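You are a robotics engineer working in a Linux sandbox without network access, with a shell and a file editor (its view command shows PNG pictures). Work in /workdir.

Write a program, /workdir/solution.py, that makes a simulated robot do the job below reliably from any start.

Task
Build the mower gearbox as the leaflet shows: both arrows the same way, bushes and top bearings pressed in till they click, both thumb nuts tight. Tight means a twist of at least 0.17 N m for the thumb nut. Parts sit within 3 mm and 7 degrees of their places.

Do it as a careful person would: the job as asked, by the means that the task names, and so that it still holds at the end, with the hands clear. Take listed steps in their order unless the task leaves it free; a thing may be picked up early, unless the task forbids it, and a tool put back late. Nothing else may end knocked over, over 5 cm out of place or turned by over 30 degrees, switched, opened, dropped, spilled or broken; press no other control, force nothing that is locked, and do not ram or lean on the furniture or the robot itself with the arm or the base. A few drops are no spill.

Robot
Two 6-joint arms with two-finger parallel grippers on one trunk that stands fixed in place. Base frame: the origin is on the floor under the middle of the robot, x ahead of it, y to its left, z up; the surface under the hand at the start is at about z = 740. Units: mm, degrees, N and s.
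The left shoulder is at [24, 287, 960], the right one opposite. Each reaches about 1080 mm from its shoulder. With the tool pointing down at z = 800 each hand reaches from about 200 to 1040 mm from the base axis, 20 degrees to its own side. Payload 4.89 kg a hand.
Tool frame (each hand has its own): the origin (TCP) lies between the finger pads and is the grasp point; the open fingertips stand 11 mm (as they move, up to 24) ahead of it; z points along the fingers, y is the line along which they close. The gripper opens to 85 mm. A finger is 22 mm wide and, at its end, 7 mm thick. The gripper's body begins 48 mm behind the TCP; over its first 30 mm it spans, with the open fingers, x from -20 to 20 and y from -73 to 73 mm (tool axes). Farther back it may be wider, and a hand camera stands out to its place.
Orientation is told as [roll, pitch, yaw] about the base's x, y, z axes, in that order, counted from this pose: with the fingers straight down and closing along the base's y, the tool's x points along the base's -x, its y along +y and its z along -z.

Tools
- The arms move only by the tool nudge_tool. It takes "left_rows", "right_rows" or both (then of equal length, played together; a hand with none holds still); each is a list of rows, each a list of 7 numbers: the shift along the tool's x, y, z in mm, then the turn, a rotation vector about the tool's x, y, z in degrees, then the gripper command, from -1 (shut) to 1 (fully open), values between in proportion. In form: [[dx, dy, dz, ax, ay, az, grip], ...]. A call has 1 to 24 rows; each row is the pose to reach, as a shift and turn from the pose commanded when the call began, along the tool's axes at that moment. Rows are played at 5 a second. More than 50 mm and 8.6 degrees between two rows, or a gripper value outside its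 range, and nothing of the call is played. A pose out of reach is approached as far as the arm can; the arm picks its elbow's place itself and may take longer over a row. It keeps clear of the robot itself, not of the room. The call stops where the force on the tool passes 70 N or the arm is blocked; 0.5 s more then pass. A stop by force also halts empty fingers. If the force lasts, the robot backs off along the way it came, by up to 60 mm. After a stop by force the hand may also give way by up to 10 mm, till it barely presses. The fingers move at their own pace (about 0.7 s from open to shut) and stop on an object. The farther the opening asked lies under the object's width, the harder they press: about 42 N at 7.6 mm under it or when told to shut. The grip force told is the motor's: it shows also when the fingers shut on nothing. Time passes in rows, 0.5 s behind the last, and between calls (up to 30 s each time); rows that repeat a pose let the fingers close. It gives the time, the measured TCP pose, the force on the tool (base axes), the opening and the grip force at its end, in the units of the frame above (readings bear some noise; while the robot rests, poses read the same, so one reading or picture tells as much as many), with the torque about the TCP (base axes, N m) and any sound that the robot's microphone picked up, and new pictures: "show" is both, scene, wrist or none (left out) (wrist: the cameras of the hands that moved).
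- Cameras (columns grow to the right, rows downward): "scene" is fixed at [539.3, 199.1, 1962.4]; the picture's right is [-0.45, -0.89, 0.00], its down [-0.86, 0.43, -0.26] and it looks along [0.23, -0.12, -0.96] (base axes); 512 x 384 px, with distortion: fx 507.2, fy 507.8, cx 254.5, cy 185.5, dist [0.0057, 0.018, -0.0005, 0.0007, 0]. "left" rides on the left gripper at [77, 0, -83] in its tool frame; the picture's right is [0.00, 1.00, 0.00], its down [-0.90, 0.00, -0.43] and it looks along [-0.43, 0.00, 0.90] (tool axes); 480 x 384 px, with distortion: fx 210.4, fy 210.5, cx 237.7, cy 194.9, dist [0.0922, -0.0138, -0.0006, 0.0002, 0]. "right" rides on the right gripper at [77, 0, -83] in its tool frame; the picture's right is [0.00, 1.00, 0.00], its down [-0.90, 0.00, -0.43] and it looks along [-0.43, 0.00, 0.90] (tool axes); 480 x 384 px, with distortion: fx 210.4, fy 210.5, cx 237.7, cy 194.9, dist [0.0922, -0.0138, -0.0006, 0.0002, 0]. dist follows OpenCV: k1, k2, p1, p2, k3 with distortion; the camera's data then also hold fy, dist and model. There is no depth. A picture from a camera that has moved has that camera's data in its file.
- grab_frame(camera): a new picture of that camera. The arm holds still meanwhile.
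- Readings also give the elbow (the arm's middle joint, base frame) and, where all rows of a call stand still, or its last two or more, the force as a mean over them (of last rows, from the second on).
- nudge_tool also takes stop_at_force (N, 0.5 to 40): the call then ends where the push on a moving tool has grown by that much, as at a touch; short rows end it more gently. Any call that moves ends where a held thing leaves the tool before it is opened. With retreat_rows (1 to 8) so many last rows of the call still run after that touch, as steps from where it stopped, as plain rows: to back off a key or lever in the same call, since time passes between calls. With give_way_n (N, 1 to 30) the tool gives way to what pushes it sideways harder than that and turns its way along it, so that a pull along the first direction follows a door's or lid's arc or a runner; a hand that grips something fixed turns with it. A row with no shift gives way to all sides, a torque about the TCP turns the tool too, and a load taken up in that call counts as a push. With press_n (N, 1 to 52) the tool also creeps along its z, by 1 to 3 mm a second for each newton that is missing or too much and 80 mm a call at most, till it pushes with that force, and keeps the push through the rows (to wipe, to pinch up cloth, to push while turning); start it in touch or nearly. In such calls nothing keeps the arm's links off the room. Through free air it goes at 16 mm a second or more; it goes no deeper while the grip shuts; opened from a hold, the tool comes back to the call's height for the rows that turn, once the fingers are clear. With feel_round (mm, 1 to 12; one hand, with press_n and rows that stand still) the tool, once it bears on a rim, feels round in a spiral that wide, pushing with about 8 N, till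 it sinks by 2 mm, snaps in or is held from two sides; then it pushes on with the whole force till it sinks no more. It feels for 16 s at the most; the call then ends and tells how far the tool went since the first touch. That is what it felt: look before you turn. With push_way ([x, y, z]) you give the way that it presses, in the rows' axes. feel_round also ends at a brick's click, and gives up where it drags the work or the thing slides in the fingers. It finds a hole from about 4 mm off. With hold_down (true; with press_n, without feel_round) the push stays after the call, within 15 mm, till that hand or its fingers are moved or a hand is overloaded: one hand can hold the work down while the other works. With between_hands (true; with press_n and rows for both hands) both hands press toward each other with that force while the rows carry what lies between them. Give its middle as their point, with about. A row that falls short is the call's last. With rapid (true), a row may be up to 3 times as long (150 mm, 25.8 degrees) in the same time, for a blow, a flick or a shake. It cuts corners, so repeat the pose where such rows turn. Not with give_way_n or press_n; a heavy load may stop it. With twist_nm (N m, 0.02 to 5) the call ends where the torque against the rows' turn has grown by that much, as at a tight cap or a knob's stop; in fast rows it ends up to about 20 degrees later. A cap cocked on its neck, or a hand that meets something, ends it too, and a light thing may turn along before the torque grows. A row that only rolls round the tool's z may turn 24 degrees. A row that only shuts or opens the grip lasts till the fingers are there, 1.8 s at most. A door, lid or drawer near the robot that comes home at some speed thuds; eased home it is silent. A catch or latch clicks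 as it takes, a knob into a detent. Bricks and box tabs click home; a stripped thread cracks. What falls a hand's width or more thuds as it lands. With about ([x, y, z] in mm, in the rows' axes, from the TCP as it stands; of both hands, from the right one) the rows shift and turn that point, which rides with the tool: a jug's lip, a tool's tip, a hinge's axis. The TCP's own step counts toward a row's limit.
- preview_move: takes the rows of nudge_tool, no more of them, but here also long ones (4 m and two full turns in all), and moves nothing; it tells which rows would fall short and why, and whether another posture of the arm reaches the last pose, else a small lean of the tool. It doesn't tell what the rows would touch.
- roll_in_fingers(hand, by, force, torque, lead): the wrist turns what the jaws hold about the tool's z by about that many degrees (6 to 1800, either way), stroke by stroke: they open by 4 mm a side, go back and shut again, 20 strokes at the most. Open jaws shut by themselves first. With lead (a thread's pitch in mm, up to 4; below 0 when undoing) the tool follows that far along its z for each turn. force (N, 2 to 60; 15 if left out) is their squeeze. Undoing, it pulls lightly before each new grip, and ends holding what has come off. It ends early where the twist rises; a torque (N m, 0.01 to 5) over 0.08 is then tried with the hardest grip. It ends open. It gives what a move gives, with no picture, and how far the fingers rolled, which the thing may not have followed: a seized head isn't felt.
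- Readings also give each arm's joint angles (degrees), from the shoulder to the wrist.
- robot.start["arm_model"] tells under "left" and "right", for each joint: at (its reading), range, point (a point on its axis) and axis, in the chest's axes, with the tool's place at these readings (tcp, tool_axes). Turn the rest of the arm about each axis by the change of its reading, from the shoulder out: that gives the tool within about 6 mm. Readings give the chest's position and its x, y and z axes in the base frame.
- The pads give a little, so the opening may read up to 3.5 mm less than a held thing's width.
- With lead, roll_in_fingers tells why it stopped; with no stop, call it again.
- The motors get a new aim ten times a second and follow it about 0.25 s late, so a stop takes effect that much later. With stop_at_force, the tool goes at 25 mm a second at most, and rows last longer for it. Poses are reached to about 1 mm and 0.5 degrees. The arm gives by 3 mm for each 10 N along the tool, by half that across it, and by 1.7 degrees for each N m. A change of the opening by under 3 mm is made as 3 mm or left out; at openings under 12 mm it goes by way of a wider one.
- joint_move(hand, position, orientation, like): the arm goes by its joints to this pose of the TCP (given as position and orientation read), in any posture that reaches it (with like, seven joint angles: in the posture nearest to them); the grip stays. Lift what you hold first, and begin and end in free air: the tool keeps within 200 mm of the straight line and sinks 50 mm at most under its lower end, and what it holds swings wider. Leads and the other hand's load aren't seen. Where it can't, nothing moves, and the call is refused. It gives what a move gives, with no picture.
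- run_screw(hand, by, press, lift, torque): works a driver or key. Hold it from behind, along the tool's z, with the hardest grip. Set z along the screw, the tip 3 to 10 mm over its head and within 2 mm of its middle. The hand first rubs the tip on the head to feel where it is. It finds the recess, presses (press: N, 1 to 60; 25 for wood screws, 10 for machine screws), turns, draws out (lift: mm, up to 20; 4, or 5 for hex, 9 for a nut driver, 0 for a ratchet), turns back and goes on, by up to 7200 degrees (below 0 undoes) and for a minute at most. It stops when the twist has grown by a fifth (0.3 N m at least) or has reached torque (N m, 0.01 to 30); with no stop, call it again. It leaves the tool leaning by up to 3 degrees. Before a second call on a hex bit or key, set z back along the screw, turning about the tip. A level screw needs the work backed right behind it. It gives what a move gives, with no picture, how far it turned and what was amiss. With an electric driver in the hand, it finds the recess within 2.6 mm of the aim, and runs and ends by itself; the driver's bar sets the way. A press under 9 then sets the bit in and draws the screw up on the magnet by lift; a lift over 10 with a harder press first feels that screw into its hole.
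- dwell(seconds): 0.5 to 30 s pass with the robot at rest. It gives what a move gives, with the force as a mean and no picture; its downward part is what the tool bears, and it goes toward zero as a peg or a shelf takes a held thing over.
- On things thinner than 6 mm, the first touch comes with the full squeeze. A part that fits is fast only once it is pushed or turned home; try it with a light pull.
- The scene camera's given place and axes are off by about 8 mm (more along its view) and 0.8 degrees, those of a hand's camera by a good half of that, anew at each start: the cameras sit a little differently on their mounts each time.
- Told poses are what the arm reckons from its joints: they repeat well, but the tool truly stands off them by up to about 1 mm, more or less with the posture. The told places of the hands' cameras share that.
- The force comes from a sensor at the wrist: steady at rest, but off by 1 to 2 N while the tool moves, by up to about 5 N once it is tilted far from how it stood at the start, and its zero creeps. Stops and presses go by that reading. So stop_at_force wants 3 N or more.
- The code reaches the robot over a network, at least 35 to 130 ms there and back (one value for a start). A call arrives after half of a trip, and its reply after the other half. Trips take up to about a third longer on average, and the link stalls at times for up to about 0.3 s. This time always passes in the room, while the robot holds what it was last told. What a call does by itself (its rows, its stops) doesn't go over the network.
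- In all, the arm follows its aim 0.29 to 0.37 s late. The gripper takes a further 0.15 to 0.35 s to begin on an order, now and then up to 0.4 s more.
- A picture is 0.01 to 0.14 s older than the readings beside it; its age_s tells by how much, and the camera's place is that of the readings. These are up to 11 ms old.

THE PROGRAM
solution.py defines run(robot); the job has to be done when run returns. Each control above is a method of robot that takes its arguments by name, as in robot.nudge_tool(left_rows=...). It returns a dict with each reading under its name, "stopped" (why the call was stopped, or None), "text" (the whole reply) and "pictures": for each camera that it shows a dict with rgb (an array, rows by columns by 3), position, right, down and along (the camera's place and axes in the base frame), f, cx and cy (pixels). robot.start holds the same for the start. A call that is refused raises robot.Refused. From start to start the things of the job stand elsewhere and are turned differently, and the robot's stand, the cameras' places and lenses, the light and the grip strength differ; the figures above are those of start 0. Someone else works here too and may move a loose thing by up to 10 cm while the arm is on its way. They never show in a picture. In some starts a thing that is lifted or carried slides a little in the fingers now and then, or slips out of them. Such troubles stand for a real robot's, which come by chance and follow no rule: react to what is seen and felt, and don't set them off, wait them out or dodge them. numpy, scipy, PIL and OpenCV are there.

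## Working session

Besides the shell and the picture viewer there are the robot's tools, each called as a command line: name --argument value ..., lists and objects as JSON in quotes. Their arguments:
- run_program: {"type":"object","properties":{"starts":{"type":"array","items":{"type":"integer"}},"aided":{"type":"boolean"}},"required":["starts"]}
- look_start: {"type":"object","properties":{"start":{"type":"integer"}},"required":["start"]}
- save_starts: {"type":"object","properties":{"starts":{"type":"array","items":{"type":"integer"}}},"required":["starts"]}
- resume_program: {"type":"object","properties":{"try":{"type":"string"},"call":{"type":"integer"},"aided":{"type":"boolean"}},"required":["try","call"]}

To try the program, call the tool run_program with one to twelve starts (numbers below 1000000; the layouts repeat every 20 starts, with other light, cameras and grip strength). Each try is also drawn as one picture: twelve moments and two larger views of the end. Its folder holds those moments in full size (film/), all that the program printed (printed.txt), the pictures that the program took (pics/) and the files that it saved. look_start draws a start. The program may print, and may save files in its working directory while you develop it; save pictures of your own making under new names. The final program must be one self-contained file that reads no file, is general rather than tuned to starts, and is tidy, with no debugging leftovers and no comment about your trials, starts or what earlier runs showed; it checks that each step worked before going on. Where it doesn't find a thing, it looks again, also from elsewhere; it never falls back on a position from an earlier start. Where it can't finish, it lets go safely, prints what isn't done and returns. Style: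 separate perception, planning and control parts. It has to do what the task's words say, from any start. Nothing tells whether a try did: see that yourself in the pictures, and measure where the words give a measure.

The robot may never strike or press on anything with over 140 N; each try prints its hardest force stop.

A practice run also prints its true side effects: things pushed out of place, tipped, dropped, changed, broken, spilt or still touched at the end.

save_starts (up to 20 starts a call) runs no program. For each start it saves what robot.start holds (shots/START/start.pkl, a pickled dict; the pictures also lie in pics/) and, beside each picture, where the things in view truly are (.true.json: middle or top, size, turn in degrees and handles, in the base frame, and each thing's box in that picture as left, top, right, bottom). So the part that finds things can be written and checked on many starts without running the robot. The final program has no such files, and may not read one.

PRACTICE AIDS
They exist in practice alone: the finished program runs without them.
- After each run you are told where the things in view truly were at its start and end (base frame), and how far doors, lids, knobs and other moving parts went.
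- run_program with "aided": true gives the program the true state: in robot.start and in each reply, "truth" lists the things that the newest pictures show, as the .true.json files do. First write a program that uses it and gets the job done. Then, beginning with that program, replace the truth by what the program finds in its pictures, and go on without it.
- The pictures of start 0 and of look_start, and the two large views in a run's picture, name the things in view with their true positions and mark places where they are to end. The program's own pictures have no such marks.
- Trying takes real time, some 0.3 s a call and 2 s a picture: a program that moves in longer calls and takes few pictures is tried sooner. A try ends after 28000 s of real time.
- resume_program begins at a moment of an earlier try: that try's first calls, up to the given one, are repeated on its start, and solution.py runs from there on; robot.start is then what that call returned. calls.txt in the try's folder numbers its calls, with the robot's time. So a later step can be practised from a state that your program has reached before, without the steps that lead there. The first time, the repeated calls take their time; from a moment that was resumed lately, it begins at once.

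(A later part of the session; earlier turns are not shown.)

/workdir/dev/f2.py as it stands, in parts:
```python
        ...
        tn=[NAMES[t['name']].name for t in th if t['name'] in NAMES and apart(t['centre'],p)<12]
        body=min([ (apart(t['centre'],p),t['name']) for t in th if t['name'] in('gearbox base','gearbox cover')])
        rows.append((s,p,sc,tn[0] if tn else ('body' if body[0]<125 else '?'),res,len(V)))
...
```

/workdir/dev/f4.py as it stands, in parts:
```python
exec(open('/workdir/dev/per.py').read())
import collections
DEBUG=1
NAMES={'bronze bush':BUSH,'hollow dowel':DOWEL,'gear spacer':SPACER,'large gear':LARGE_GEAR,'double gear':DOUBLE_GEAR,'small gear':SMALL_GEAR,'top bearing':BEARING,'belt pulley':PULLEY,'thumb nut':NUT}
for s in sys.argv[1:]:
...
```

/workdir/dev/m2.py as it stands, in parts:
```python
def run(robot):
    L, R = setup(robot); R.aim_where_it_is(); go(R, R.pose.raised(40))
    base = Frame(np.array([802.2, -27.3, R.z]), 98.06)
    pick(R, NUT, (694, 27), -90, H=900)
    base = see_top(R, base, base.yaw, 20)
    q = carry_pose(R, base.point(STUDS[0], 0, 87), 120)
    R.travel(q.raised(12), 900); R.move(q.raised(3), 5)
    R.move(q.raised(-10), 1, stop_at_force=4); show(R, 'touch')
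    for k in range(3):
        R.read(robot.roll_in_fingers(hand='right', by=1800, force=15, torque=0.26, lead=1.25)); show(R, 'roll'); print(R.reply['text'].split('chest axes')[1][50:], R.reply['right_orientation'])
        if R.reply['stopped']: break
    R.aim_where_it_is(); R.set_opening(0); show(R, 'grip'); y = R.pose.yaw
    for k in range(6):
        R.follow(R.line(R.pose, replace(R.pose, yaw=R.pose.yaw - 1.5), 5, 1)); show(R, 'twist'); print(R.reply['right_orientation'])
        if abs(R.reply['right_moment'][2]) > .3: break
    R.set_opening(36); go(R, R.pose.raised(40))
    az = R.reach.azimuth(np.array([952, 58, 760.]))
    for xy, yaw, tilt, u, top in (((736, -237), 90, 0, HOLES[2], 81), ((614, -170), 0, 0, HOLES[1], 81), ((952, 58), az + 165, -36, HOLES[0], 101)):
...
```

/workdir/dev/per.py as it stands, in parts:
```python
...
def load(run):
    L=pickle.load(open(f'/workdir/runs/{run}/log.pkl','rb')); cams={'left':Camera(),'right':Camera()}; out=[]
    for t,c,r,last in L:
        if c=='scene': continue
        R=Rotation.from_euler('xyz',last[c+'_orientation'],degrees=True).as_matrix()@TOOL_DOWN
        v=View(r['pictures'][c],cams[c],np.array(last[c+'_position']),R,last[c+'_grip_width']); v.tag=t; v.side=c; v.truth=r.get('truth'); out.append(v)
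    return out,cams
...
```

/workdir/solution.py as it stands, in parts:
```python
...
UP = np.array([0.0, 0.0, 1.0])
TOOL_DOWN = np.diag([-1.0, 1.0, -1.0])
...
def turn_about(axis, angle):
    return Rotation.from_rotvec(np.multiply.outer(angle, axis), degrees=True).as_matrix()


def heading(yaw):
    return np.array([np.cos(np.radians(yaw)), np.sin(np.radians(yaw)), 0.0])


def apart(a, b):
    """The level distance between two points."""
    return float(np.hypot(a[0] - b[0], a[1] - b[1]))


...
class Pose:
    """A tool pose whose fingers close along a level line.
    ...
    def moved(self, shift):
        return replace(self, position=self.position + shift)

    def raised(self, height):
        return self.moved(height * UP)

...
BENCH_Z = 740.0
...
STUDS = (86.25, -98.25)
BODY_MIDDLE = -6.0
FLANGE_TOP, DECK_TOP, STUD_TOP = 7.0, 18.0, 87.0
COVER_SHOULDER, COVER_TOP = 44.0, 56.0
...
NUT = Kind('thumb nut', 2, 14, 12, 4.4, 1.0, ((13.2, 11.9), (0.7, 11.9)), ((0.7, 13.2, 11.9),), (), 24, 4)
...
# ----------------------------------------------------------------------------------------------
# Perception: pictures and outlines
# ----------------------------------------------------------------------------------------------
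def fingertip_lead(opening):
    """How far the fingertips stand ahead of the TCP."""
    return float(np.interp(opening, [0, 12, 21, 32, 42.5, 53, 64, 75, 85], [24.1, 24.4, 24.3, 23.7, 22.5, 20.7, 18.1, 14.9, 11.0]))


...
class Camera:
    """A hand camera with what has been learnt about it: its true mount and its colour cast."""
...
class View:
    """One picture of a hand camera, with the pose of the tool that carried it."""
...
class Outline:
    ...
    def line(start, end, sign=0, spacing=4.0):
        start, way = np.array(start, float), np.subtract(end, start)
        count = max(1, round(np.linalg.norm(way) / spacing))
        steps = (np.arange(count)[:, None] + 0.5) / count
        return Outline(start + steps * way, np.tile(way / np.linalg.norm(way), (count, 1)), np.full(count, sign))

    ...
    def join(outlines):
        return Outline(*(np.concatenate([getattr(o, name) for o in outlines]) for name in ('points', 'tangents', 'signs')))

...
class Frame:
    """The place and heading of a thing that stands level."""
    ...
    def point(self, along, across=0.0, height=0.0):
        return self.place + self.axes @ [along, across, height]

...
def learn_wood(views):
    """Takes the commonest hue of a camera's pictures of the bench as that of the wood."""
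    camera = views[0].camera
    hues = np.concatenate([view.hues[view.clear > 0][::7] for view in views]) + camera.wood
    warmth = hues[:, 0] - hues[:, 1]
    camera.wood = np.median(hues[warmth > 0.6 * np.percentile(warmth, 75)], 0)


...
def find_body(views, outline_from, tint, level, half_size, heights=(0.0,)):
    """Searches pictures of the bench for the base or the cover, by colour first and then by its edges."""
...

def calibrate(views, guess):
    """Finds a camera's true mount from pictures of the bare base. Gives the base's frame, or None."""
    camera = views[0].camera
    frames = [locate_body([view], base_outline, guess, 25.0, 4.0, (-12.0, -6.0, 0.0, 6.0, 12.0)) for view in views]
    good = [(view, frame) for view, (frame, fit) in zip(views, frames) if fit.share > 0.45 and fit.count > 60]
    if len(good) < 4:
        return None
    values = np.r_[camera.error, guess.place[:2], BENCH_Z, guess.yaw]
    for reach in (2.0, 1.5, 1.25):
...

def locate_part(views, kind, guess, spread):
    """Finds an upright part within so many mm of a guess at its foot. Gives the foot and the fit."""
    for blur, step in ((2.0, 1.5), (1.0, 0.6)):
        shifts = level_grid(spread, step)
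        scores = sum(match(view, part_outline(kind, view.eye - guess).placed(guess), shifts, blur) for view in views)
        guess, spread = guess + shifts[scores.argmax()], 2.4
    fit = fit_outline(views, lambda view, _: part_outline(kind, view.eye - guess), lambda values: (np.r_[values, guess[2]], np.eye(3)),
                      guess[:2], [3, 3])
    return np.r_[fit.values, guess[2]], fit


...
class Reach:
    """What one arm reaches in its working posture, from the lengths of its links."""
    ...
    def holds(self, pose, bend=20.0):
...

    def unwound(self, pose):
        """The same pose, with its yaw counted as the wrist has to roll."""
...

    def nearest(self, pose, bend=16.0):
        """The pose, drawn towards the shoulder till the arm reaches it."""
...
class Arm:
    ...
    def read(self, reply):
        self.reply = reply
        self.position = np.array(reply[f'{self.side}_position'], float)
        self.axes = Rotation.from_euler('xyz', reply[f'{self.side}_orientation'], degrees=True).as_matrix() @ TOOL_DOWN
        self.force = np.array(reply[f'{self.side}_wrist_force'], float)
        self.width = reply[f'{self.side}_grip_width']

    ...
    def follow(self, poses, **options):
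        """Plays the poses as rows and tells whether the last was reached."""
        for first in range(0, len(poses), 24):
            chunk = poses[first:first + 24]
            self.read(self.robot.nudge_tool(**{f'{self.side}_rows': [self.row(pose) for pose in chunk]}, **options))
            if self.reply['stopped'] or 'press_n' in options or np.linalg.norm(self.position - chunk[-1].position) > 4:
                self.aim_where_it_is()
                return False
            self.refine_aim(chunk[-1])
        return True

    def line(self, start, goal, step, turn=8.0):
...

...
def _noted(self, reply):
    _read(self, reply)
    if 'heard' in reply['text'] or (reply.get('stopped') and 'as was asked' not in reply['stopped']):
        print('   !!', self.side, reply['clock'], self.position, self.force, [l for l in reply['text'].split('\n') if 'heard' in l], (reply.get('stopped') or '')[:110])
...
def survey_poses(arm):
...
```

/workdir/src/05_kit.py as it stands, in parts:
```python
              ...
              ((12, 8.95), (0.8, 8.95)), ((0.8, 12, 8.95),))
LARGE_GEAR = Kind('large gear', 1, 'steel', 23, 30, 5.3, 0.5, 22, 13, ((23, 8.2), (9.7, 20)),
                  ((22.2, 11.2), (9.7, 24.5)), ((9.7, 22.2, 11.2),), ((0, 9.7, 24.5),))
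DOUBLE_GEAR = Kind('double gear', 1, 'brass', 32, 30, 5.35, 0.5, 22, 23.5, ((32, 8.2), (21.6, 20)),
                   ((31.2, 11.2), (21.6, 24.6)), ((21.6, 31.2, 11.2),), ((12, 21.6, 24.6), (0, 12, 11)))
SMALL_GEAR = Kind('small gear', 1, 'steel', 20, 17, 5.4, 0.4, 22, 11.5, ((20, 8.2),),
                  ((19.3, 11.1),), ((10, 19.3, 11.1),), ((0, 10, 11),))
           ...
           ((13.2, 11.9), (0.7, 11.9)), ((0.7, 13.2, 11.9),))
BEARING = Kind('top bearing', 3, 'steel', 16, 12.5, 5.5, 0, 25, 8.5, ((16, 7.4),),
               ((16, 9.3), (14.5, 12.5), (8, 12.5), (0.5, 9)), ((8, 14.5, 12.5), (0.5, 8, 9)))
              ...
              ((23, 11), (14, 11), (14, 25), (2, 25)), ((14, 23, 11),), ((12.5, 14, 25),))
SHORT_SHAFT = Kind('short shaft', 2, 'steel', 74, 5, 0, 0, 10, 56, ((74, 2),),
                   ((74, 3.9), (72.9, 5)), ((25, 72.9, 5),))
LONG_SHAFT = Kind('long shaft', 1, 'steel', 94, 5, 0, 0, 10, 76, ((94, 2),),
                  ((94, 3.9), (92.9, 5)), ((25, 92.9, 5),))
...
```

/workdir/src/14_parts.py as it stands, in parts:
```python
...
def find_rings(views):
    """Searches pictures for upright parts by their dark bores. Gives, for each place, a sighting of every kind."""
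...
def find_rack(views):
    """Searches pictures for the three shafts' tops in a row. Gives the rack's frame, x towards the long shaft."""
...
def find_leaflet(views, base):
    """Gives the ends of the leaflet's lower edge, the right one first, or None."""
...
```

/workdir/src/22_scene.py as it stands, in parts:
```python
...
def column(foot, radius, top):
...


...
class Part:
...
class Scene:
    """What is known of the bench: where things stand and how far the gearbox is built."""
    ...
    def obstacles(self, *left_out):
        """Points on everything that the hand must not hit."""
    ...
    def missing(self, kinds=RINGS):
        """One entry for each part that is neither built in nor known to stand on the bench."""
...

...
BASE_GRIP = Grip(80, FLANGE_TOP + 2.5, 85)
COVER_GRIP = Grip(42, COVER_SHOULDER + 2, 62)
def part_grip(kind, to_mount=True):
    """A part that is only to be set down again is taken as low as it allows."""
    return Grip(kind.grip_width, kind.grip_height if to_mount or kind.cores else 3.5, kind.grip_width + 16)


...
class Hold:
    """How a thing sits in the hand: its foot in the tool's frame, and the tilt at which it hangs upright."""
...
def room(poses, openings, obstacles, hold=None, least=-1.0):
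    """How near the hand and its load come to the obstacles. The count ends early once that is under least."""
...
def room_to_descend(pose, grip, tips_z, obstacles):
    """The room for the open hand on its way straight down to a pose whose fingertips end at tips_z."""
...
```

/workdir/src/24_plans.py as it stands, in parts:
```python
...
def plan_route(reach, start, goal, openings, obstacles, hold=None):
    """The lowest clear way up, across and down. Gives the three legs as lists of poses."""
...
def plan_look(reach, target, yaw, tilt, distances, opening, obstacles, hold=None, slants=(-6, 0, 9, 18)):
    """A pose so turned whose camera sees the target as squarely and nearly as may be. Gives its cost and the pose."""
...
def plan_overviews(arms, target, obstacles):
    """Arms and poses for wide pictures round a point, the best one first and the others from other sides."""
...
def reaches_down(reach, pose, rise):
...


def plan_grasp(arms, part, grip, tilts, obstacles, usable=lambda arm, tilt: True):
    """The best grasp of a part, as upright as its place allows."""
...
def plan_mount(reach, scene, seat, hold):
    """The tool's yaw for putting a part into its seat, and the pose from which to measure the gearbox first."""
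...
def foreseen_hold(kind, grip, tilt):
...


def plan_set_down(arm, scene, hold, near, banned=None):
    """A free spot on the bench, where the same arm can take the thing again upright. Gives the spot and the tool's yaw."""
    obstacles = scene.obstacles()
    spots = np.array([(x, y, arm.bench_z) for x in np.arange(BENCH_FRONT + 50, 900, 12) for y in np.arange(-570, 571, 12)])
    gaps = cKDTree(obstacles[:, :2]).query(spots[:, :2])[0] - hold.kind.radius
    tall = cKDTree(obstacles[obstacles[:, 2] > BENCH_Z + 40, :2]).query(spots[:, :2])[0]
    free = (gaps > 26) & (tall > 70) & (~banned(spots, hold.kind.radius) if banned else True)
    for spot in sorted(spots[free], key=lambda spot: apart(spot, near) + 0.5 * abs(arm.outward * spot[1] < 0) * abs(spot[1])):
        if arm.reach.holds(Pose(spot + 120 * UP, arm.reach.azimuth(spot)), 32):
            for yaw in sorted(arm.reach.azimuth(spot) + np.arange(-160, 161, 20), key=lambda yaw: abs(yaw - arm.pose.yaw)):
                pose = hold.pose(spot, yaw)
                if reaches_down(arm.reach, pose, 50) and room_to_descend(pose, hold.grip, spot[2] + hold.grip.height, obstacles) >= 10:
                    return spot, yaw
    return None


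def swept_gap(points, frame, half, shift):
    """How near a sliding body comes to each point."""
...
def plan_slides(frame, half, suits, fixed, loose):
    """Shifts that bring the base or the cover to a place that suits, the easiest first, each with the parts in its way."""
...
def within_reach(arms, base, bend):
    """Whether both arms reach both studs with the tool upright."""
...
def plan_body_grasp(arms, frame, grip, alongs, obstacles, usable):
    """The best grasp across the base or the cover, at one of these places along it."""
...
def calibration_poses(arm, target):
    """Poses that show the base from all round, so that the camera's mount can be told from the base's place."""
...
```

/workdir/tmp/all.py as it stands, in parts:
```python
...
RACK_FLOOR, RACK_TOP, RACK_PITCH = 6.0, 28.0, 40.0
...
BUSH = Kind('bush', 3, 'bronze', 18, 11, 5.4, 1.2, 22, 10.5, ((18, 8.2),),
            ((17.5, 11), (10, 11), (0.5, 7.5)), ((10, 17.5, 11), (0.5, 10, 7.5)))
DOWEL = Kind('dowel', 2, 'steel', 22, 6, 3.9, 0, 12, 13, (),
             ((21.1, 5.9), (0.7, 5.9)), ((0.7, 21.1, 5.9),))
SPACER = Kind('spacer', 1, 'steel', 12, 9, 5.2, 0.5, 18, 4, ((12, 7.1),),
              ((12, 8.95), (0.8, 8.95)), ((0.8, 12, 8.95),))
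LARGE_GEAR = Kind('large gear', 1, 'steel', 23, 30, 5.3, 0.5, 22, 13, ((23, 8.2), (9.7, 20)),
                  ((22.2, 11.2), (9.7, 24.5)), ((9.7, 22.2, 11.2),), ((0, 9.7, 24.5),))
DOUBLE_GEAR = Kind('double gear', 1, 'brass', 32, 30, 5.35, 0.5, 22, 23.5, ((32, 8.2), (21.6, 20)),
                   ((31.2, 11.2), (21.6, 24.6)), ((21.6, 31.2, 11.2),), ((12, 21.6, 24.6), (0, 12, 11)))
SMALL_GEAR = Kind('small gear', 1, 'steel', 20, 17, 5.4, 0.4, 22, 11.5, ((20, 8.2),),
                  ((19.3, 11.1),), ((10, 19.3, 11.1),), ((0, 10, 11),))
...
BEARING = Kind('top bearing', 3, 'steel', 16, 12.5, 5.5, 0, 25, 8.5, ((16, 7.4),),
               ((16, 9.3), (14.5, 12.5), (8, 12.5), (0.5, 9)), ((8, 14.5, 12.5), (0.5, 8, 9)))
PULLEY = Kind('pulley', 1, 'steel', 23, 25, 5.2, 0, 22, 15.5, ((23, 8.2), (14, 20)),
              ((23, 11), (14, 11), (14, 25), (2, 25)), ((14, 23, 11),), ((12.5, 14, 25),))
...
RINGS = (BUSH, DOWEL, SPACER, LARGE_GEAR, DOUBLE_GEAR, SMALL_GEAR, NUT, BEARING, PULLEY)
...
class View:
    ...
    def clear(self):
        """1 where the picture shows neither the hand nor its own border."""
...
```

```bash
cd /workdir; cat > src/30_arm.py <<'E'
# ----------------------------------------------------------------------------------------------
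# Control: one arm
# ----------------------------------------------------------------------------------------------

FULL_OPENING = 85.0


class Setback(Exception):
    """A step went wrong in a way that another attempt may mend."""


class Arm:
    """Moves one arm. It keeps track of the pose last commanded, from which the robot counts each call's rows."""

    def __init__(self, robot, side):
        self.robot, self.side = robot, side
        self.outward = 1 if side == 'left' else -1
        self.reach = Reach(robot.start['arm_model'][side], np.array(robot.start['chest position']))
        self.camera, self.bench_z = Camera(), BENCH_Z
        self.opening, self.hold, self.parked, self.sounds = FULL_OPENING, None, False, []
        self.read(robot.start)
        self.aim_where_it_is()

    def read(self, reply):
        self.stopped = reply.get('stopped') or ''
        self.position = np.array(reply[f'{self.side}_position'], float)
        self.axes = Rotation.from_euler('xyz', reply[f'{self.side}_orientation'], degrees=True).as_matrix() @ TOOL_DOWN
        self.force = np.array(reply[f'{self.side}_wrist_force'], float)
        self.moment = np.array(reply[f'{self.side}_moment'], float)
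        self.width = reply[f'{self.side}_grip_width']
        self.sounds += re.findall(r'heard: (.*)', reply.get('text', ''))

    def call(self, control, **arguments):
        self.parked = False
        try:
            self.read(getattr(self.robot, control)(**arguments))
        except self.robot.Refused as refusal:
            raise Setback(f'the robot refused a move: {refusal}') from None

    def heard(self, sound):
        """Whether the microphone has picked up this sound since it was last asked for."""
        others = [each for each in self.sounds if sound not in each]
        found, self.sounds = len(others) < len(self.sounds), others
        return found

    def aim_where_it_is(self):
        self.aim, self.arrivals = (self.position, self.axes), 1

    def refine_aim(self, pose):
        """Averages out what is left of the doubt about the commanded pose since the last stop."""
        self.arrivals = min(self.arrivals + 1, 8)
        turn = Rotation.from_matrix(self.axes @ pose.axes.T).as_rotvec() / self.arrivals
        self.aim = pose.position + (self.position - pose.position) / self.arrivals, Rotation.from_rotvec(turn).as_matrix() @ pose.axes

    @property
    def pose(self):
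        place, axes = self.aim
        yaw = np.degrees(np.arctan2(-axes[0, 1], axes[1, 1]))
        return self.reach.unwound(Pose(place, yaw, np.degrees(np.arctan2(axes[:, 2] @ heading(yaw), -axes[2, 2]))))

    @property
    def held_foot(self):
        return self.position + self.axes @ self.hold.foot

    @property
    def tips_z(self):
        return self.position[2] - fingertip_lead(self.width)

    @property
    def grips(self):
        """Whether the fingers still stand at the width of what they hold."""
        return -4.0 < self.width - self.hold.grip.width < 2.0

    def row(self, pose):
        place, axes = self.aim
        turn = Rotation.from_matrix(axes.T @ pose.axes).as_rotvec(degrees=True)
        return [float(value) for value in (*axes.T @ (pose.position - place), *turn, 2 * self.opening / FULL_OPENING - 1)]

    def follow(self, poses, **options):
        """Plays the poses as rows and tells whether the last was reached."""
        for first in range(0, len(poses), 24):
            chunk = poses[first:first + 24]
            self.call('nudge_tool', **{f'{self.side}_rows': [self.row(pose) for pose in chunk]}, **options)
            halted = self.stopped and 'hold nothing' not in self.stopped
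            if halted or 'press_n' in options or np.linalg.norm(self.position - chunk[-1].position) > 4:
                self.aim_where_it_is()
                return False
            self.refine_aim(chunk[-1])
        return True

    def move(self, goal, step=25.0, **options):
        """Goes straight to a pose. A push that ends on the way counts as a lost load, so the move is taken up again."""
        for _ in range(3):
            arrived = self.follow(line(self.pose, self.reach.unwound(goal), step), **options)
            if arrived or 'left the tool' not in self.stopped:
                break
        return arrived

    def rise(self, height, step=15.0):
        return self.move(self.reach.nearest(self.pose.raised(height)), step)

    def set_opening(self, opening):
        self.opening = float(np.clip(opening, 0, FULL_OPENING))
        self.follow([self.pose] * 2)

    def look(self):
        picture = self.robot.grab_frame(camera=self.side)['pictures'][self.side]
        return View(picture, self.camera, self.position, self.axes, self.width)


E
cat > src/32_crew.py <<'E'
# ----------------------------------------------------------------------------------------------
# Control: handling things
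# ----------------------------------------------------------------------------------------------

TOUCH = 4.0
PRESS_OPENING = 13.5
NUT_TORQUE = 0.26


def descent(start, end, careful, fast=4.5):
    """Falling heights from start to end, close together round the careful ones."""
    heights = [start]
    while heights[-1] > end:
        ahead = min((heights[-1] - height for height in careful if heights[-1] > height - 3), default=99)
        heights.append(max(heights[-1] - np.clip(ahead - 2, 1.0, fast), end))
    return heights[1:]


class Crew:
    """Both arms among the things on the bench. One works while the other stands aside."""

    def __init__(self, robot, scene):
        self.scene = scene
        self.arms = [Arm(robot, 'left'), Arm(robot, 'right')]

    def travel(self, arm, goal, opening=None):
        opening = arm.opening if opening is None else opening
        for _ in range(3):
            openings = [arm.hold.grip.width] if arm.hold else [arm.opening, opening]
            legs = plan_route(arm.reach, arm.pose, goal, openings, self.scene.obstacles(), arm.hold)
            if legs is None:
                raise Setback(f'the {arm.side} arm finds no clear way')
            up, across, down = (leg + leg[-1:] for leg in legs)
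            if opening != arm.opening:
                if not arm.follow(up, rapid=True):
                    continue
                arm.opening, up = opening, []
            arrived = arm.follow(up + across + down, rapid=True)
            self.check_hold(arm)
            if arrived:
                return
        raise Setback(f'the {arm.side} arm is held up on its way')

    def park(self, arm):
        if not arm.parked:
            self.travel(arm, Pose(np.array([560.0, 520.0 * arm.outward, 1000.0])))
            arm.parked = True

    def go(self, arm, goal, opening=None):
        for other in self.arms:
            if other is not arm:
                self.park(other)
        self.travel(arm, goal, opening)

    def look_from(self, arm, pose, opening=None):
        self.go(arm, pose, opening)
        return arm.look()

    def check_hold(self, arm):
        if arm.hold and 'left the tool' in arm.stopped:
            arm.follow([arm.pose] * 4)
        if arm.hold and not arm.grips:
            arm.hold = None
            raise Setback('a part has slipped out of the fingers')

    def close_on(self, arm, grip, pose, above):
        """Comes down round a thing, from so high above the grasp, and shuts the fingers on it."""
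        self.go(arm, pose.raised(min(above + 14, 36)), grip.opening)
        if abs(arm.width - grip.opening) > 3:
            arm.set_opening(grip.opening)
        arm.move(pose, 3.5, stop_at_force=5)
        if arm.stopped or np.linalg.norm(arm.position - pose.position) > 1.5:
            arm.rise(above + 14)
            raise Setback('the fingers met something on their way down')
        arm.set_opening(0)
        if not -4.0 < arm.width - grip.width < 2.0:
            arm.set_opening(grip.opening)
            arm.rise(above + 14)
            raise Setback('the fingers did not find what they were to take')

    def pick(self, arm, kind, grip, foot, yaw, tilt):
        """Takes a part, or the cover if kind is None, and lifts it."""
        self.close_on(arm, grip, grip.pose(foot, yaw, tilt), (kind.height if kind else COVER_TOP) - grip.height)
        arm.hold = Hold(kind, grip, arm.axes.T @ (foot - arm.position) * [1, 0, 1], tilt)
        arm.rise(34, 6)

    def let_go(self, arm, opening, rise):
        arm.hold, arm.opening = None, opening
        arm.follow([arm.pose] * 2)
        arm.rise(rise)

    def lower(self, arm, place, yaw, end, careful, force=TOUCH):
        """Lowers the load over a place on the bench till it touches or its foot is at end. Gives the height reached."""
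        start = arm.held_foot[2] - place[2]
        poses = [arm.hold.pose(place + height * UP, yaw) for height in descent(start, end, careful)]
        if not arm.follow(poses, stop_at_force=force):
            arm.move(arm.hold.pose(np.r_[place[:2], arm.held_foot[2] + 0.3], yaw))
        self.check_hold(arm)
        return arm.held_foot[2] - place[2]

    def set_down(self, arm, spot, yaw):
        hold = arm.hold
        self.go(arm, hold.pose(spot + 18 * UP, yaw))
        self.lower(arm, spot, yaw, -1.5, [0])
        self.let_go(arm, hold.grip.opening, 30)

    def feel_round(self, arm):
        """Lets a part that bears on a rim find its way in."""
        arm.follow([arm.pose] * 2, press_n=8, feel_round=4, push_way=[float(value) for value in -arm.axes[2]])
        self.check_hold(arm)

    def insert(self, arm, seat, base, yaw):
        """Lowers the part in the hand into its seat, and gives the height that its foot has reached."""
        hold, place = arm.hold, base.point(seat.along)
        rest = THREAD_START if seat.kind is NUT else seat.height + 1.2 * seat.snaps
        careful = (*seat.entries, rest) + (seat.teeth,) * bool(seat.teeth)
        self.go(arm, hold.pose(place + (seat.entries[0] + 10) * UP, yaw))
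        swings, felt = iter((8, -8, 16, -16, 4, -4, 12, -12)), False
        while True:
            height = self.lower(arm, place, yaw, rest - 1.2, careful)
            if height < rest + 2.5:
                return height
            swing = next(swings, None) if seat.teeth and height < seat.teeth + 4 else None
            if swing is not None:
                arm.move(hold.pose(place + (height + 1.5) * UP, arm.pose.yaw))
                yaw = yaw + swing
                arm.move(hold.pose(place + (height + 1.5) * UP, yaw))
            elif not felt:
                felt = True
                self.feel_round(arm)
                place = np.r_[arm.held_foot[:2], place[2]]
            else:
                arm.move(hold.pose(place + (seat.entries[0] + 10) * UP, yaw), 5)
                raise Setback(f'the {seat.kind.name} does not go into its place')

    def bear_on(self, arm, top, yaw):
        """Sets the nearly shut fingers on a part's top, a shaft between them. Gives how far over top they touch."""
        def tips_at(height):
            return Pose(top + (height + fingertip_lead(PRESS_OPENING)) * UP, yaw)

        self.go(arm, tips_at(36), 32)
        arm.move(tips_at(14), 6, stop_at_force=TOUCH)
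        arm.set_opening(PRESS_OPENING)
        if arm.follow([tips_at(height) for height in descent(14, -3, [1], 2.5)], stop_at_force=TOUCH):
            return -3.0
        return arm.tips_z - top[2]

    def press(self, arm, forces, until_snap):
        """Pushes down harder step by step. Tells whether something snapped in."""
        arm.heard('snap')
        snapped = False
        for force in forces:
            arm.follow([arm.pose] * 6, press_n=force)
            snapped |= arm.heard('snap')
            if snapped and until_snap:
                break
        return snapped

    def withdraw(self, arm):
        arm.rise(4)
        arm.set_opening(32)
        arm.rise(32)

    def screw_down(self, arm):
        """Turns the nut in the hand down its stud till it is tight. Tells whether it got so."""
        arm.hold = None
        for _ in range(5):
            arm.call('roll_in_fingers', hand=arm.side, by=1800, force=15, torque=NUT_TORQUE, lead=THREAD_PITCH)
            arm.aim_where_it_is()
            arm.opening = arm.width
            if 'twist' in arm.stopped or arm.tips_z < arm.bench_z + NUT_SEATS[0].height + 1:
                break
        return 'rose to the torque' in arm.stopped

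    def slide(self, arm, frame, grasp, shift):
        """Draws the base or the cover over the bench."""
        pose = grasp.grip.pose(frame.point(grasp.along), grasp.yaw, grasp.tilt)
        self.close_on(arm, grasp.grip, pose, 12)
        arm.follow(line(arm.pose, arm.reach.unwound(pose.moved(shift)), 5), stop_at_force=18)
        self.let_go(arm, grasp.grip.opening, 30)
        return frame.moved((arm.position - pose.position) * [1, 1, 0])


E
cat > src/40_job.py <<'E'
# ----------------------------------------------------------------------------------------------
# The job
# ----------------------------------------------------------------------------------------------

SURVEY_SHIFTS = ((0, 0), (40, -80), (-35, 60))


class Unfinished(Exception):
    """The job cannot go on."""


class Scout:
    """Looks for things with the hands' cameras and keeps the scene up to date."""

    def __init__(self, crew):
        self.crew, self.scene, self.arms = crew, crew.scene, crew.arms
        self.surveys = 0

    def survey(self):
        """Pictures of the whole bench, from other places each time."""
        shift, views = SURVEY_SHIFTS[self.surveys % len(SURVEY_SHIFTS)], []
        self.surveys += 1
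        for arm in self.arms[::-1]:
            own = [self.crew.look_from(arm, pose, FULL_OPENING) for pose in survey_poses(arm, shift)]
            if not arm.camera.wood.any():
                learn_wood(own)
            views += own
        return views

    def take_stock(self):
        """Finds the base, learns the cameras' mounts on it, and then finds everything else."""
        views = self.survey()
        base = find_body(views, base_outline, greyness, 12, BASE_HALF, (-12.0, -6.0, 0.0, 6.0, 12.0))
        if base is None:
            raise Setback('the base is not in sight')
        for arm in self.arms:
            poses = calibration_poses(arm, np.r_[base.point(BODY_MIDDLE)[:2], BENCH_Z + DECK_TOP])
            own = [self.crew.look_from(arm, pose) for pose in poses]
            base = calibrate(own, base)
            if base is None:
                raise Setback(f'the {arm.side} camera gives no steady place for the base')
            arm.bench_z = base.place[2]
            views += own
        for view in views:
            view.mount(view.camera.error)
        self.scene.base = base
        self.scene.leaflet = find_leaflet(views, base)
        self.note_all(views)
        for _ in range(2):
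            if self.scene.missing() or not self.scene.cover or not self.scene.rack:
                self.note_all(self.survey())

    def note_all(self, views):
        scene = self.scene
        if not scene.cover and not scene.covered:
            scene.cover = find_body(views, cover_outline, redness, COVER_SHOULDER, COVER_HALF)
        if not scene.rack:
            scene.rack = find_rack(views)
            if scene.rack:
                scene.loose += [Part(seat.kind, scene.rack.point(RACK_PITCH * (1 - k), 0, RACK_FLOOR)) for k, seat in enumerate(SHAFT_SEATS)]
        scene.note(find_rings(views))

    def views_round(self, point):
        """Wide pictures of a place from several sides, one at a time."""
        for arm, pose in plan_overviews(self.arms, np.r_[point[:2], BENCH_Z + 20], self.scene.obstacles())[:3]:
            yield self.crew.look_from(arm, pose, FULL_OPENING)

    def search(self, kind, near):
        """Looks for a missing part: first round the place where it was last known to be, then all over the bench."""
        wanted = len(self.scene.missing([kind]))
        for views in itertools.chain(([view] for view in self.views_round(near)), (self.survey() for _ in range(2))):
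            self.note_all(views)
            if len(self.scene.missing([kind])) < wanted:
                return
        raise Unfinished(f'the {kind.name} cannot be found')

    def confirm_part(self, part, grasp):
        """Measures a part from close by, and takes in what has changed round it."""
        view = self.crew.look_from(grasp.arm, grasp.look, grasp.grip.opening)
        level = grasp.arm.bench_z + RACK_FLOOR * (part.kind not in RINGS)
        foot, fit = locate_part([view], part.kind, np.r_[part.foot[:2], level], 8)
        there = fit.share > 0.4 and fit.count >= 20
        if there:
            part.foot = foot
        else:
            self.scene.loose.remove(part)
        self.scene.note(find_rings([view]))
        if not there:
            raise Setback(f'the {part.kind.name} is not where it was')

    def measure(self, arm, pose, outline_from, guess, opening=None):
        """Measures the base or the cover with this arm's camera. Gives None if it is not near the guess."""
        view = self.crew.look_from(arm, pose, opening)
        for spread, swing in ((4.0, 1.5), (25.0, 12.0)):
            frame, fit = locate_body([view], outline_from, Frame(np.r_[guess.place[:2], arm.bench_z], guess.yaw), spread, swing)
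            if fit.share > 0.5 and fit.count > 50:
                return Frame(np.r_[frame.place[:2], arm.bench_z], frame.yaw)
        return None

    def measure_base(self, arm, pose, opening=None):
        base = self.measure(arm, pose, self.scene.gearbox_outline, self.scene.base, opening)
        if base is None:
            self.base_in_doubt = True
            raise Setback('the base is not where it was')
        self.scene.base = base
        return base

    def measure_cover(self, grasp):
        cover = self.measure(grasp.arm, grasp.look, cover_outline, self.scene.cover, grasp.grip.opening)
        if cover is None:
            self.cover_in_doubt = True
            raise Setback('the cover is not where it was')
        self.scene.cover = cover
        return cover

    base_in_doubt = cover_in_doubt = False

    def settle_doubts(self):
        """Finds the base and the cover again where they have been missed."""
        scene = self.scene
        if self.base_in_doubt:
            tint, level, half = (redness, DECK_TOP + COVER_SHOULDER, COVER_HALF) if scene.covered else (greyness, 12, BASE_HALF)
            scene.base, self.base_in_doubt = self.find_again('base', scene.base, scene.gearbox_outline, tint, level, half), False
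        if self.cover_in_doubt:
            scene.cover, self.cover_in_doubt = self.find_again('cover', scene.cover, cover_outline, redness, COVER_SHOULDER, COVER_HALF), False

    def find_again(self, name, last, *looks):
        views = []
        for more in itertools.chain(([view] for view in self.views_round(last.place)), (self.survey() for _ in range(2))):
            views += more
            frame = find_body(views, *looks)
            if frame:
                return frame
        raise Unfinished(f'the {name} cannot be found')


class Job:
    """The leaflet's steps, each tried again where it goes wrong."""

    def __init__(self, robot):
        self.scene = Scene()
        self.crew = Crew(robot, self.scene)
        self.arms = self.crew.arms
        self.scout = Scout(self.crew)
        self.last_seen = {}

    def steps(self):
        def mounting(seats):
            for seat in seats:
                yield f'putting in a {seat.kind.name}', lambda seat=seat: self.mount(seat)
                if seat.snaps:
                    yield f'pressing in a {seat.kind.name}', lambda seat=seat: self.press_home(seat)

        yield 'finding the parts', self.scout.take_stock
        yield 'bringing the base within reach', self.place_base
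        yield from mounting(BUSH_SEATS + DOWEL_SEATS + SHAFT_SEATS + GEAR_SEATS)
        for seat in GEAR_SEATS[1:]:
            yield f'checking the {seat.kind.name}', lambda seat=seat: self.check_gear(seat)
        yield 'putting on the cover', self.mount_cover
        yield from mounting(NUT_SEATS + BEARING_SEATS + [PULLEY_SEAT])

    def attempt(self, name, step):
        for _ in range(8):
            try:
                self.free_hands()
                self.scout.settle_doubts()
                return step()
            except Setback as setback:
                print(f'{name}: {setback}')
        raise Unfinished('it went wrong too often')

    def free_hands(self):
        for arm in self.arms:
            if arm.hold and arm.hold.kind in RINGS:
                self.set_aside(arm)

    def set_aside(self, arm, banned=None):
        kind = arm.hold.kind
        place = plan_set_down(arm, self.scene, arm.hold, arm.held_foot, banned)
        if place is None:
            raise Unfinished(f'there is no room to set the {kind.name} down')
        self.crew.set_down(arm, *place)
        self.scene.loose.append(Part(kind, place[0]))

    def take(self, part, grasp):
        self.last_seen[part.kind] = part.foot
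        self.scout.confirm_part(part, grasp)
        pose = grasp.grip.pose(part.foot, grasp.yaw, grasp.tilt)
        if room_to_descend(pose, grasp.grip, part.foot[2] + grasp.grip.height, self.scene.obstacles(part)) < 2:
            raise Setback(f'something stands in the way of the {part.kind.name}')
        self.crew.pick(grasp.arm, part.kind, grasp.grip, part.foot, grasp.yaw, grasp.tilt)
        self.scene.loose.remove(part)

    def shift(self, part, banned=None):
        """Moves a part to a free place nearer by."""
        grasp = plan_grasp(self.arms, part, part_grip(part.kind, False), TILTS, self.scene.obstacles(part))
        if grasp is None:
            raise Setback(f'there is no way to take the {part.kind.name}')
        self.take(part, grasp)
        self.set_aside(grasp.arm, banned)

    def fetch(self, seat):
        """Takes a part for this seat in such a way that it can be put in. Gives the arm that holds it."""
        kind, scene, grip = seat.kind, self.scene, part_grip(seat.kind)
        for arm in self.arms:
            if arm.hold:
                return arm
        if not any(part.kind is kind for part in scene.loose):
            self.scout.search(kind, self.last_seen.get(kind, scene.base.place))
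        tilts = [tilt for tilt in TILTS if kind not in RINGS or abs(tilt) <= STEEPEST_MOUNT * (kind is not NUT)]
        for _ in range(3):
            parts = [part for part in scene.loose if part.kind is kind]
            grasps = [(plan_grasp(self.arms, part, grip, tilts, scene.obstacles(part),
                                  lambda arm, tilt: plan_mount(arm.reach, scene, seat, foreseen_hold(kind, grip, tilt))), part) for part in parts]
            if any(grasp for grasp, _ in grasps):
                grasp, part = min((pair for pair in grasps if pair[0]), key=lambda pair: pair[0].cost)
                self.take(part, grasp)
                return grasp.arm
            if kind in RINGS:
                self.shift(parts[0])
        raise Setback(f'there is no way to take the {kind.name}')

    def mount(self, seat):
        arm = self.fetch(seat)
        plan = plan_mount(arm.reach, self.scene, seat, arm.hold)
        if plan is None:
            raise Setback(f'there is no way to put the {seat.kind.name} in')
        yaw, look = plan
        base = self.scout.measure_base(arm, look)
        self.crew.insert(arm, seat, base, yaw)
        self.scene.filled.append(seat)
        self.worker = arm
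        if seat.kind is NUT and not self.crew.screw_down(arm):
            raise Unfinished('a thumb nut does not get tight')
        self.crew.let_go(arm, seat.kind.grip_width + 14, seat.kind.height - part_grip(seat.kind).height + 14)

    def bear_on(self, seat):
        """Sets the fingers on a part that is built in. Gives the arm, and how far the part stands over its place."""
        arm, base = self.worker, self.scene.base
        top = base.point(seat.along, 0, seat.height + seat.kind.height)
        yaws = [arm.reach.unwound(Pose(top, base.yaw + turn)).yaw for turn in (0, 180) if arm.reach.holds(Pose(top + 50 * UP, base.yaw + turn), 16)]
        return arm, self.crew.bear_on(arm, top, min(yaws, key=lambda yaw: abs(yaw - arm.pose.yaw)))

    def press_home(self, seat):
        arm, proud = self.bear_on(seat)
        snapped = -2 < proud < 5 and self.crew.press(arm, (22, 32, 42, 52), True)
        proud = arm.tips_z - self.scene.base.point(0, 0, seat.height + seat.kind.height)[2]
        self.crew.withdraw(arm)
        if not snapped:
            raise Setback(f'the {seat.kind.name} did not click')

    def check_gear(self, seat):
        """Presses on a gear's hub, so that the bush under it is sure to be home."""
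        arm, proud = self.bear_on(seat)
        if -2 < proud < 3:
            self.crew.press(arm, (45,), False)
        self.crew.withdraw(arm)
        if not -2 < proud < 3:
            raise Setback(f'the {seat.kind.name} is not down in its place')

    def bring_nearer(self, name, half, grip, alongs, suits):
        """Slides the base or the cover to a place that suits, after clearing the way."""
        scene, own = self.scene, 'gearbox' if name == 'base' else name
        frame = getattr(scene, name)
        rings = [part for part in scene.loose if part.kind in RINGS]
        studs = [column(frame.point(along), 4, STUD_TOP) for along in STUDS] * (name == 'base')
        for shift, blocking in plan_slides(frame, half, suits, scene.obstacles(own, *rings), scene.loose)[:40]:
            others = scene.obstacles(own, *blocking)

            def usable(arm, pose):
                way = line(pose, pose.moved(shift), 15)
                return reaches_down(arm.reach, way[-1], 30) and room(way, [grip.opening], others[others[:, 2] > BENCH_Z + grip.height], least=5) >= 5

            grasp = plan_body_grasp(self.arms, frame, grip, alongs, np.concatenate([others] + studs), usable)
            if grasp:
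                break
        else:
            raise Unfinished(f'the {name} cannot be brought within reach')
        for part in blocking:
            self.shift(part, lambda spots, radius: swept_gap(spots, frame, half, shift) < radius + 26)
        if not blocking:
            measured = self.scout.measure_base(grasp.arm, grasp.look, grip.opening) if name == 'base' else self.scout.measure_cover(grasp)
            if apart(measured.place, frame.place) < 6:
                grasp.yaw += measured.yaw - frame.yaw
                setattr(scene, name, self.crew.slide(grasp.arm, measured, grasp, shift))
                self.scout.measure_base(grasp.arm, grasp.look.moved(shift)) if name == 'base' else self.scout.measure_cover(replace(grasp, look=grasp.look.moved(shift)))

    def place_base(self):
        for _ in range(6):
            if within_reach(self.arms, self.scene.base, 22):
                return
            self.bring_nearer('base', BASE_HALF, BASE_GRIP, BODY_MIDDLE + np.arange(-54, 55, 18), lambda base: within_reach(self.arms, base, 30))
        raise Setback('the base is still too far off')

    def mount_cover(self):
        scene, crew = self.scene, self.crew

        def placing(arm, cover, pose):
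            """The tool's pose with the cover in its place."""
            return COVER_GRIP.pose(scene.base.point(BODY_MIDDLE, 0, DECK_TOP), pose.yaw + scene.base.yaw - cover.yaw, pose.tilt)

        def plan(cover):
            return plan_body_grasp(self.arms, cover, COVER_GRIP, [BODY_MIDDLE], scene.obstacles('cover'),
                                   lambda arm, pose: reaches_down(arm.reach, placing(arm, cover, pose), 96))

        def suits(cover):
            poses = [COVER_GRIP.pose(cover.point(BODY_MIDDLE), cover.yaw + turn, 0) for turn in (0, 180)]
            return any(arm.reach.holds(pose.raised(30), 30) and arm.reach.holds(placing(arm, cover, pose).raised(96)) for arm in self.arms for pose in poses)

        if not scene.cover:
            raise Unfinished('the cover cannot be found')
        for _ in range(5):
            grasp = plan(scene.cover)
            if grasp:
                break
            self.bring_nearer('cover', COVER_HALF, COVER_GRIP, BODY_MIDDLE + np.arange(-72, 73, 18), suits)
        else:
            raise Setback('the cover is still too far off')
        arm, turn = grasp.arm, grasp.yaw - scene.cover.yaw
        look = plan_look(arm.reach, scene.base.point(BODY_MIDDLE, 0, DECK_TOP), scene.base.yaw + turn, grasp.tilt,
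                         (215, 240, 270), COVER_GRIP.opening, scene.obstacles(), slants=(0, 8, 16, 24))
        base = self.scout.measure_base(arm, look[1], COVER_GRIP.opening)
        cover = self.scout.measure_cover(grasp)
        crew.pick(arm, None, COVER_GRIP, cover.point(BODY_MIDDLE), cover.yaw + turn, grasp.tilt)
        scene.cover = None
        place = base.point(BODY_MIDDLE)
        crew.go(arm, arm.hold.pose(place + 112 * UP, base.yaw + turn))
        height = crew.lower(arm, place, base.yaw + turn, DECK_TOP - 2, (STUD_TOP, 29, DECK_TOP), 5.0)
        if height > DECK_TOP + 2:
            raise Unfinished('the cover does not go on')
        scene.covered = True
        crew.let_go(arm, COVER_GRIP.opening, 30)

    def finish(self):
        for arm in self.arms:
            self.crew.park(arm)


def run(robot):
    job = Job(robot)
    steps = list(job.steps())
    for done, (name, step) in enumerate(steps):
        try:
            job.attempt(name, step)
        except Unfinished as reason:
            print(f'Stopped at {name}, because {reason}. Not done: ' + '; '.join(name for name, _ in steps[done:]) + '.')
            break
    else:
        print('The gearbox is built.')
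    job.finish()
E
cat > dev/log.py <<'E'


import pickle, time, traceback
np.set_printoptions(suppress=True, precision=2, linewidth=200, legacy='1.25')
LOG, NOTES, CLOCK, CALLS = [], open('notes.txt', 'w'), [0.0], [0]
def note(*a): print(f'[{CALLS[0]} {CLOCK[0]:.0f}]', *a, file=NOTES, flush=True)
_print = print
def print(*a, **k):
    _print(*a, **k)
    if 'file' not in k: note('PRINT', *a)
def _logged(self):
    r = self.robot.grab_frame(camera=self.side); CALLS[0] += 1
    v = View(r['pictures'][self.side], self.camera, self.position, self.axes, self.width)
    LOG.append(dict(call=CALLS[0], side=self.side, pic=r['pictures'][self.side], truth=r.get('truth'), position=self.position, axes=self.axes, width=self.width, error=self.camera.error, wood=self.camera.wood,
                    hold=self.hold and (self.hold.kind and self.hold.kind.name, self.hold.foot, self.hold.tilt), step=STEP[0]))
    if self.hold and r.get('truth'):
        t = min(r['truth'], key=lambda t: np.linalg.norm(np.array(t['centre']) - self.held_foot))
        h = self.hold.kind.height if self.hold.kind else COVER_TOP
        note('   truth in hand', t['name'], (np.array(t['centre']) - self.held_foot - h / 2 * UP) @ turn_about(UP, self.pose.yaw), 'tilt', t['tilt'])
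    return v
Arm.look = _logged
STEP = ['']
_call = Arm.call
def _called(self, control, **kw):
    f = getattr(self.robot, control)
    class R:
        Refused = self.robot.Refused
    def g(**kw):
        r = f(**kw); CALLS[0] += 1; CLOCK[0] = r['clock']; self.reply = r
        heard = re.findall(r'heard: (.*)', r['text'])
        if heard or (r['stopped'] and 'as was asked' not in r['stopped']) or 'feel_round' in kw or control != 'nudge_tool':
            note('   !!', self.side, control, r[self.side + '_position'], r[self.side + '_wrist_force'], r[self.side + '_grip_width'], heard, (r['stopped'] or '')[:150], r['text'].split('chest axes')[1].split('\n', 1)[1][:300].replace('\n', ' | ') if '\n' in r['text'].split('chest axes')[1] else '')
        return r
    real, self.robot = self.robot, R
    setattr(R, control, g)
    try: _call(self, control, **kw)
    finally: self.robot = real
Arm.call = _called
def traced(owner, name, tell):
    f = owner[name] if isinstance(owner, dict) else getattr(owner, name)
    def g(*a, **k):
        r = f(*a, **k)
        try: note(*tell(r, *a, **k))
        except Exception as e: note('trace fail', name, e)
        return r
    if isinstance(owner, dict): owner[name] = g
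    else: setattr(owner, name, g)
traced(globals(), 'locate_part', lambda r, v, kind, guess, *a: ('  locate', kind.name, r[0], 'moved', r[0] - guess, round(r[1].share, 2), r[1].count))
_lb = locate_body
def locate_body(views, o, guess, spread=4.0, swing=2.0, heights=(0.0,)):
    r = _lb(views, o, guess, spread, swing, heights)
    if len(heights) == 1: note('  body', r[0].place, round(r[0].yaw, 2), 'moved', r[0].place - guess.place, round(r[0].yaw - guess.yaw, 2), round(r[1].share, 2), r[1].count)
    return r
traced(globals(), 'calibrate', lambda r, views, g: ('calibrated', r, views[0].camera.error))
traced(Crew, 'pick', lambda r, c, arm, kind, grip, foot, yaw, tilt: ('  picked', arm.side, kind and kind.name, 'yaw', round(yaw), 'tilt', tilt, 'w', arm.width, arm.force))
traced(Crew, 'lower', lambda r, c, arm, place, yaw, end, *a: ('  lowered', round(r, 1), 'end', end, 'yaw', round(yaw), 'F', arm.force, 'w', arm.width))
traced(Crew, 'bear_on', lambda r, c, arm, *a: ('  bears', round(r, 2), 'F', arm.force, 'w', arm.width))
traced(Crew, 'press', lambda r, c, arm, *a: ('  pressed', r, round(arm.tips_z - arm.bench_z, 2), 'F', arm.force, 'w', arm.width))
traced(Crew, 'slide', lambda r, c, arm, frame, grasp, shift: ('  slid', arm.side, shift, 'along', grasp.along, 'tilt', grasp.tilt, r))
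traced(Crew, 'set_down', lambda r, c, arm, spot, yaw: ('  set down', spot))
traced(Scout, 'note_all', lambda r, s, views: ('  noted', len(views), 'missing', [k.name for k in s.scene.missing()], 'cover', s.scene.cover, 'rack', s.scene.rack, 'leaflet', s.scene.leaflet, [(p.kind.name, p.foot[:2].round().tolist()) for p in s.scene.loose]))
_attempt = Job.attempt
def _attempted(self, name, step):
    STEP[0] = name; note('STEP', name, 'cpu', round(time.process_time())); JOB[0] = self
    pickle.dump(dict(scene={k: v for k, v in vars(self.scene).items() if k not in ('loose', 'filled')} | dict(base=self.scene.base and (self.scene.base.place, self.scene.base.yaw), cover=self.scene.cover and (self.scene.cover.place, self.scene.cover.yaw), rack=self.scene.rack and (self.scene.rack.place, self.scene.rack.yaw)),
                     loose=[(p.kind.name, p.foot) for p in self.scene.loose], filled=len(self.scene.filled),
                     arms=[(a.camera.error, a.camera.wood, a.bench_z, a.opening, a.parked) for a in self.arms]), open(f'state_{CALLS[0]}.pkl', 'wb'))
    if STOP_AT and name == STOP_AT: raise Unfinished('dev stop')
    return _attempt(self, name, step)
Job.attempt = _attempted
JOB = [None]
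STOP_AT = None
_run = run
def run(robot):
    try: _run(robot)
    except Exception: print(traceback.format_exc()[-900:])
    finally:
        print('clock', CLOCK[0], 'cpu', round(time.process_time()))
        pickle.dump(LOG, open('log.pkl', 'wb'))
E
cat > dev/b.sh <<'E'
#!/bin/bash
# b.sh [python line] : solution = src + dev/log.py + line
cd /workdir; cat src/*.py dev/log.py > solution.py; echo "$1" >> solution.py; python3 -m py_compile solution.py
E
dev/b.sh; python3 -m pyflakes solution.py 2>&1 | head
```

```text
python3.13: No module named pyflakes
```

```bash
cd /workdir; cat > dev/mock.py <<'E'
exec(open('/workdir/dev/per.py').read())
import traceback
NAMES={'bronze bush':BUSH,'hollow dowel':DOWEL,'gear spacer':SPACER,'large gear':LARGE_GEAR,'double gear':DOUBLE_GEAR,'small gear':SMALL_GEAR,'top bearing':BEARING,'belt pulley':PULLEY,'thumb nut':NUT}
class Robot:
    class Refused(Exception): pass
    def __init__(s,n):
        s.start=pickle.load(open(f'/workdir/shots/{n%20}/start.pkl','rb')); s.clock=0
        s.P={h:np.array(s.start[h+'_position'],float) for h in('left','right')}; s.R={h:TOOL_DOWN.copy() for h in s.P}; s.w={h:85. for h in s.P}; s.want=22
    def reply(s,stopped=None,text=''):
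        r=dict(stopped=stopped,text=text,clock=s.clock)
        for h in s.P:
            r[h+'_position']=s.P[h]; r[h+'_orientation']=Rotation.from_matrix(s.R[h]@TOOL_DOWN).as_euler('xyz',degrees=True); r[h+'_wrist_force']=r[h+'_moment']=[0,0,0]; r[h+'_grip_width']=s.w[h]
        return r
    def nudge_tool(s,left_rows=None,right_rows=None,rapid=False,press_n=None,**k):
        h='left' if left_rows else 'right'; rows=np.array(left_rows or right_rows); assert len(rows)<=24
        prev=np.zeros(7); m=3 if rapid else 1
        arm=s.job.arms[h=='right']
        for r in rows:
            assert np.linalg.norm(r[:3]-prev[:3])<=50*m,'step'
            assert np.degrees((Rotation.from_rotvec(prev[3:6],degrees=True).inv()*Rotation.from_rotvec(r[3:6],degrees=True)).magnitude())<=8.6*m,'turn'
            prev=r
        s.P[h]=s.P[h]+s.R[h]@r[:3]; s.R[h]=s.R[h]@Rotation.from_rotvec(r[3:6],degrees=True).as_matrix()
        s.w[h]=(r[6]+1)*42.5 if r[6]>-1 else s.want; s.clock+=len(rows)/5+.6
        return s.reply(text='heard: snap' if press_n else '')
    def roll_in_fingers(s,hand,**k):
        s.w[hand]=34; s.P[hand]=s.P[hand]-6.2*UP; s.clock+=160; return s.reply('the twist at the wrist rose to the torque asked for')
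def stock(self):
    th={}
    for f in glob.glob(f'/workdir/shots/{N%20}/pics/*.true.json'):
        for t in json.load(open(f))['things']: th.setdefault((t['name'],round(t['centre'][0]/5),round(t['centre'][1]/5)),t)
    sc=self.scene; g=lambda n:[t for t in th.values() if t['name']==n]
    def fr(t): return Frame(np.r_[t['centre'][:2],740.]+6*heading(t['yaw']+180),t['yaw']+180)
    sc.base=fr(g('gearbox base')[0]); sc.cover=fr(g('gearbox cover')[0])
    L=np.r_[g('long shaft')[0]['centre'][:2],740.]; S=min((np.r_[t['centre'][:2],740.] for t in g('short shaft')),key=lambda p:apart(p,L))
    sc.rack=Frame(S,np.degrees(np.arctan2(*(L-S)[1::-1])))
    sc.loose=[Part(seat.kind, sc.rack.point(RACK_PITCH * (1 - k), 0, RACK_FLOOR)) for k, seat in enumerate(SHAFT_SEATS)]
    sc.loose+=[Part(NAMES[t['name']],np.r_[t['centre'][:2],740.]) for t in th.values() if t['name'] in NAMES]
    sc.leaflet=(np.array([1085.,-200,740]),np.array([1075.,250,740]))
    rng=np.random.default_rng(N)
    for k in sc.missing():
        while True:
            p=np.array([rng.uniform(615,1000),rng.uniform(-450,200),740])
            if np.linalg.norm((sc.obstacles()-p)[:,:2],axis=1).min()>k.radius+22: break
        sc.loose.append(Part(k,p))
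Scout.take_stock=stock
Arm.look=lambda s:None
Scout.confirm_part=lambda s,part,g:s.crew.go(g.arm,g.look,g.grip.opening)
def measure(s,arm,pose,o,guess,opening=None): s.crew.go(arm,pose,opening); return guess
Scout.measure=measure
EV=[]
_c=Crew.close_on
def close_on(s,arm,grip,pose,above):
    arm.robot.want=grip.width; EV.append(f'{arm.side[0]}{int(grip.width)}'+(f'/{int(pose.tilt)}' if pose.tilt else '')); _c(s,arm,grip,pose,above)
Crew.close_on=close_on
_s=Crew.set_down
def sd(s,*a): EV[-1]+='*'; _s(s,*a)
Crew.set_down=sd
_b=Crew.bear_on
Crew.bear_on=lambda s,*a:_b(s,*a)*0
_sl=Crew.slide
def sl(s,arm,f,g,shift): r=_sl(s,arm,f,g,shift); EV[-1]+=str(shift[:2].astype(int)); return r
Crew.slide=sl
_i=Job.__init__
def init(s,robot): _i(s,robot); robot.job=s
Job.__init__=init
for N in map(int,sys.argv[1:]):
    t0=time.time(); EV.clear(); r=Robot(N); print('==',N,end=' ')
    try: run(r)
    except Exception: print(traceback.format_exc()[-700:])
    print('  ',' '.join(EV),'clock',round(r.clock),'cpu',round(time.time()-t0))
E
timeout 500 python3 dev/mock.py 0 2>&1 | cut -c1-400
```

```text
== 0 The gearbox is built.
   l22/-10* l24* r80[-140   80] r22 r22 l22 l12 l12/-10 l10 l10 l10 l18 l22 l22 l22 r42 r24 l24 l25 r25 r25 r22 clock 954 cpu 11
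```

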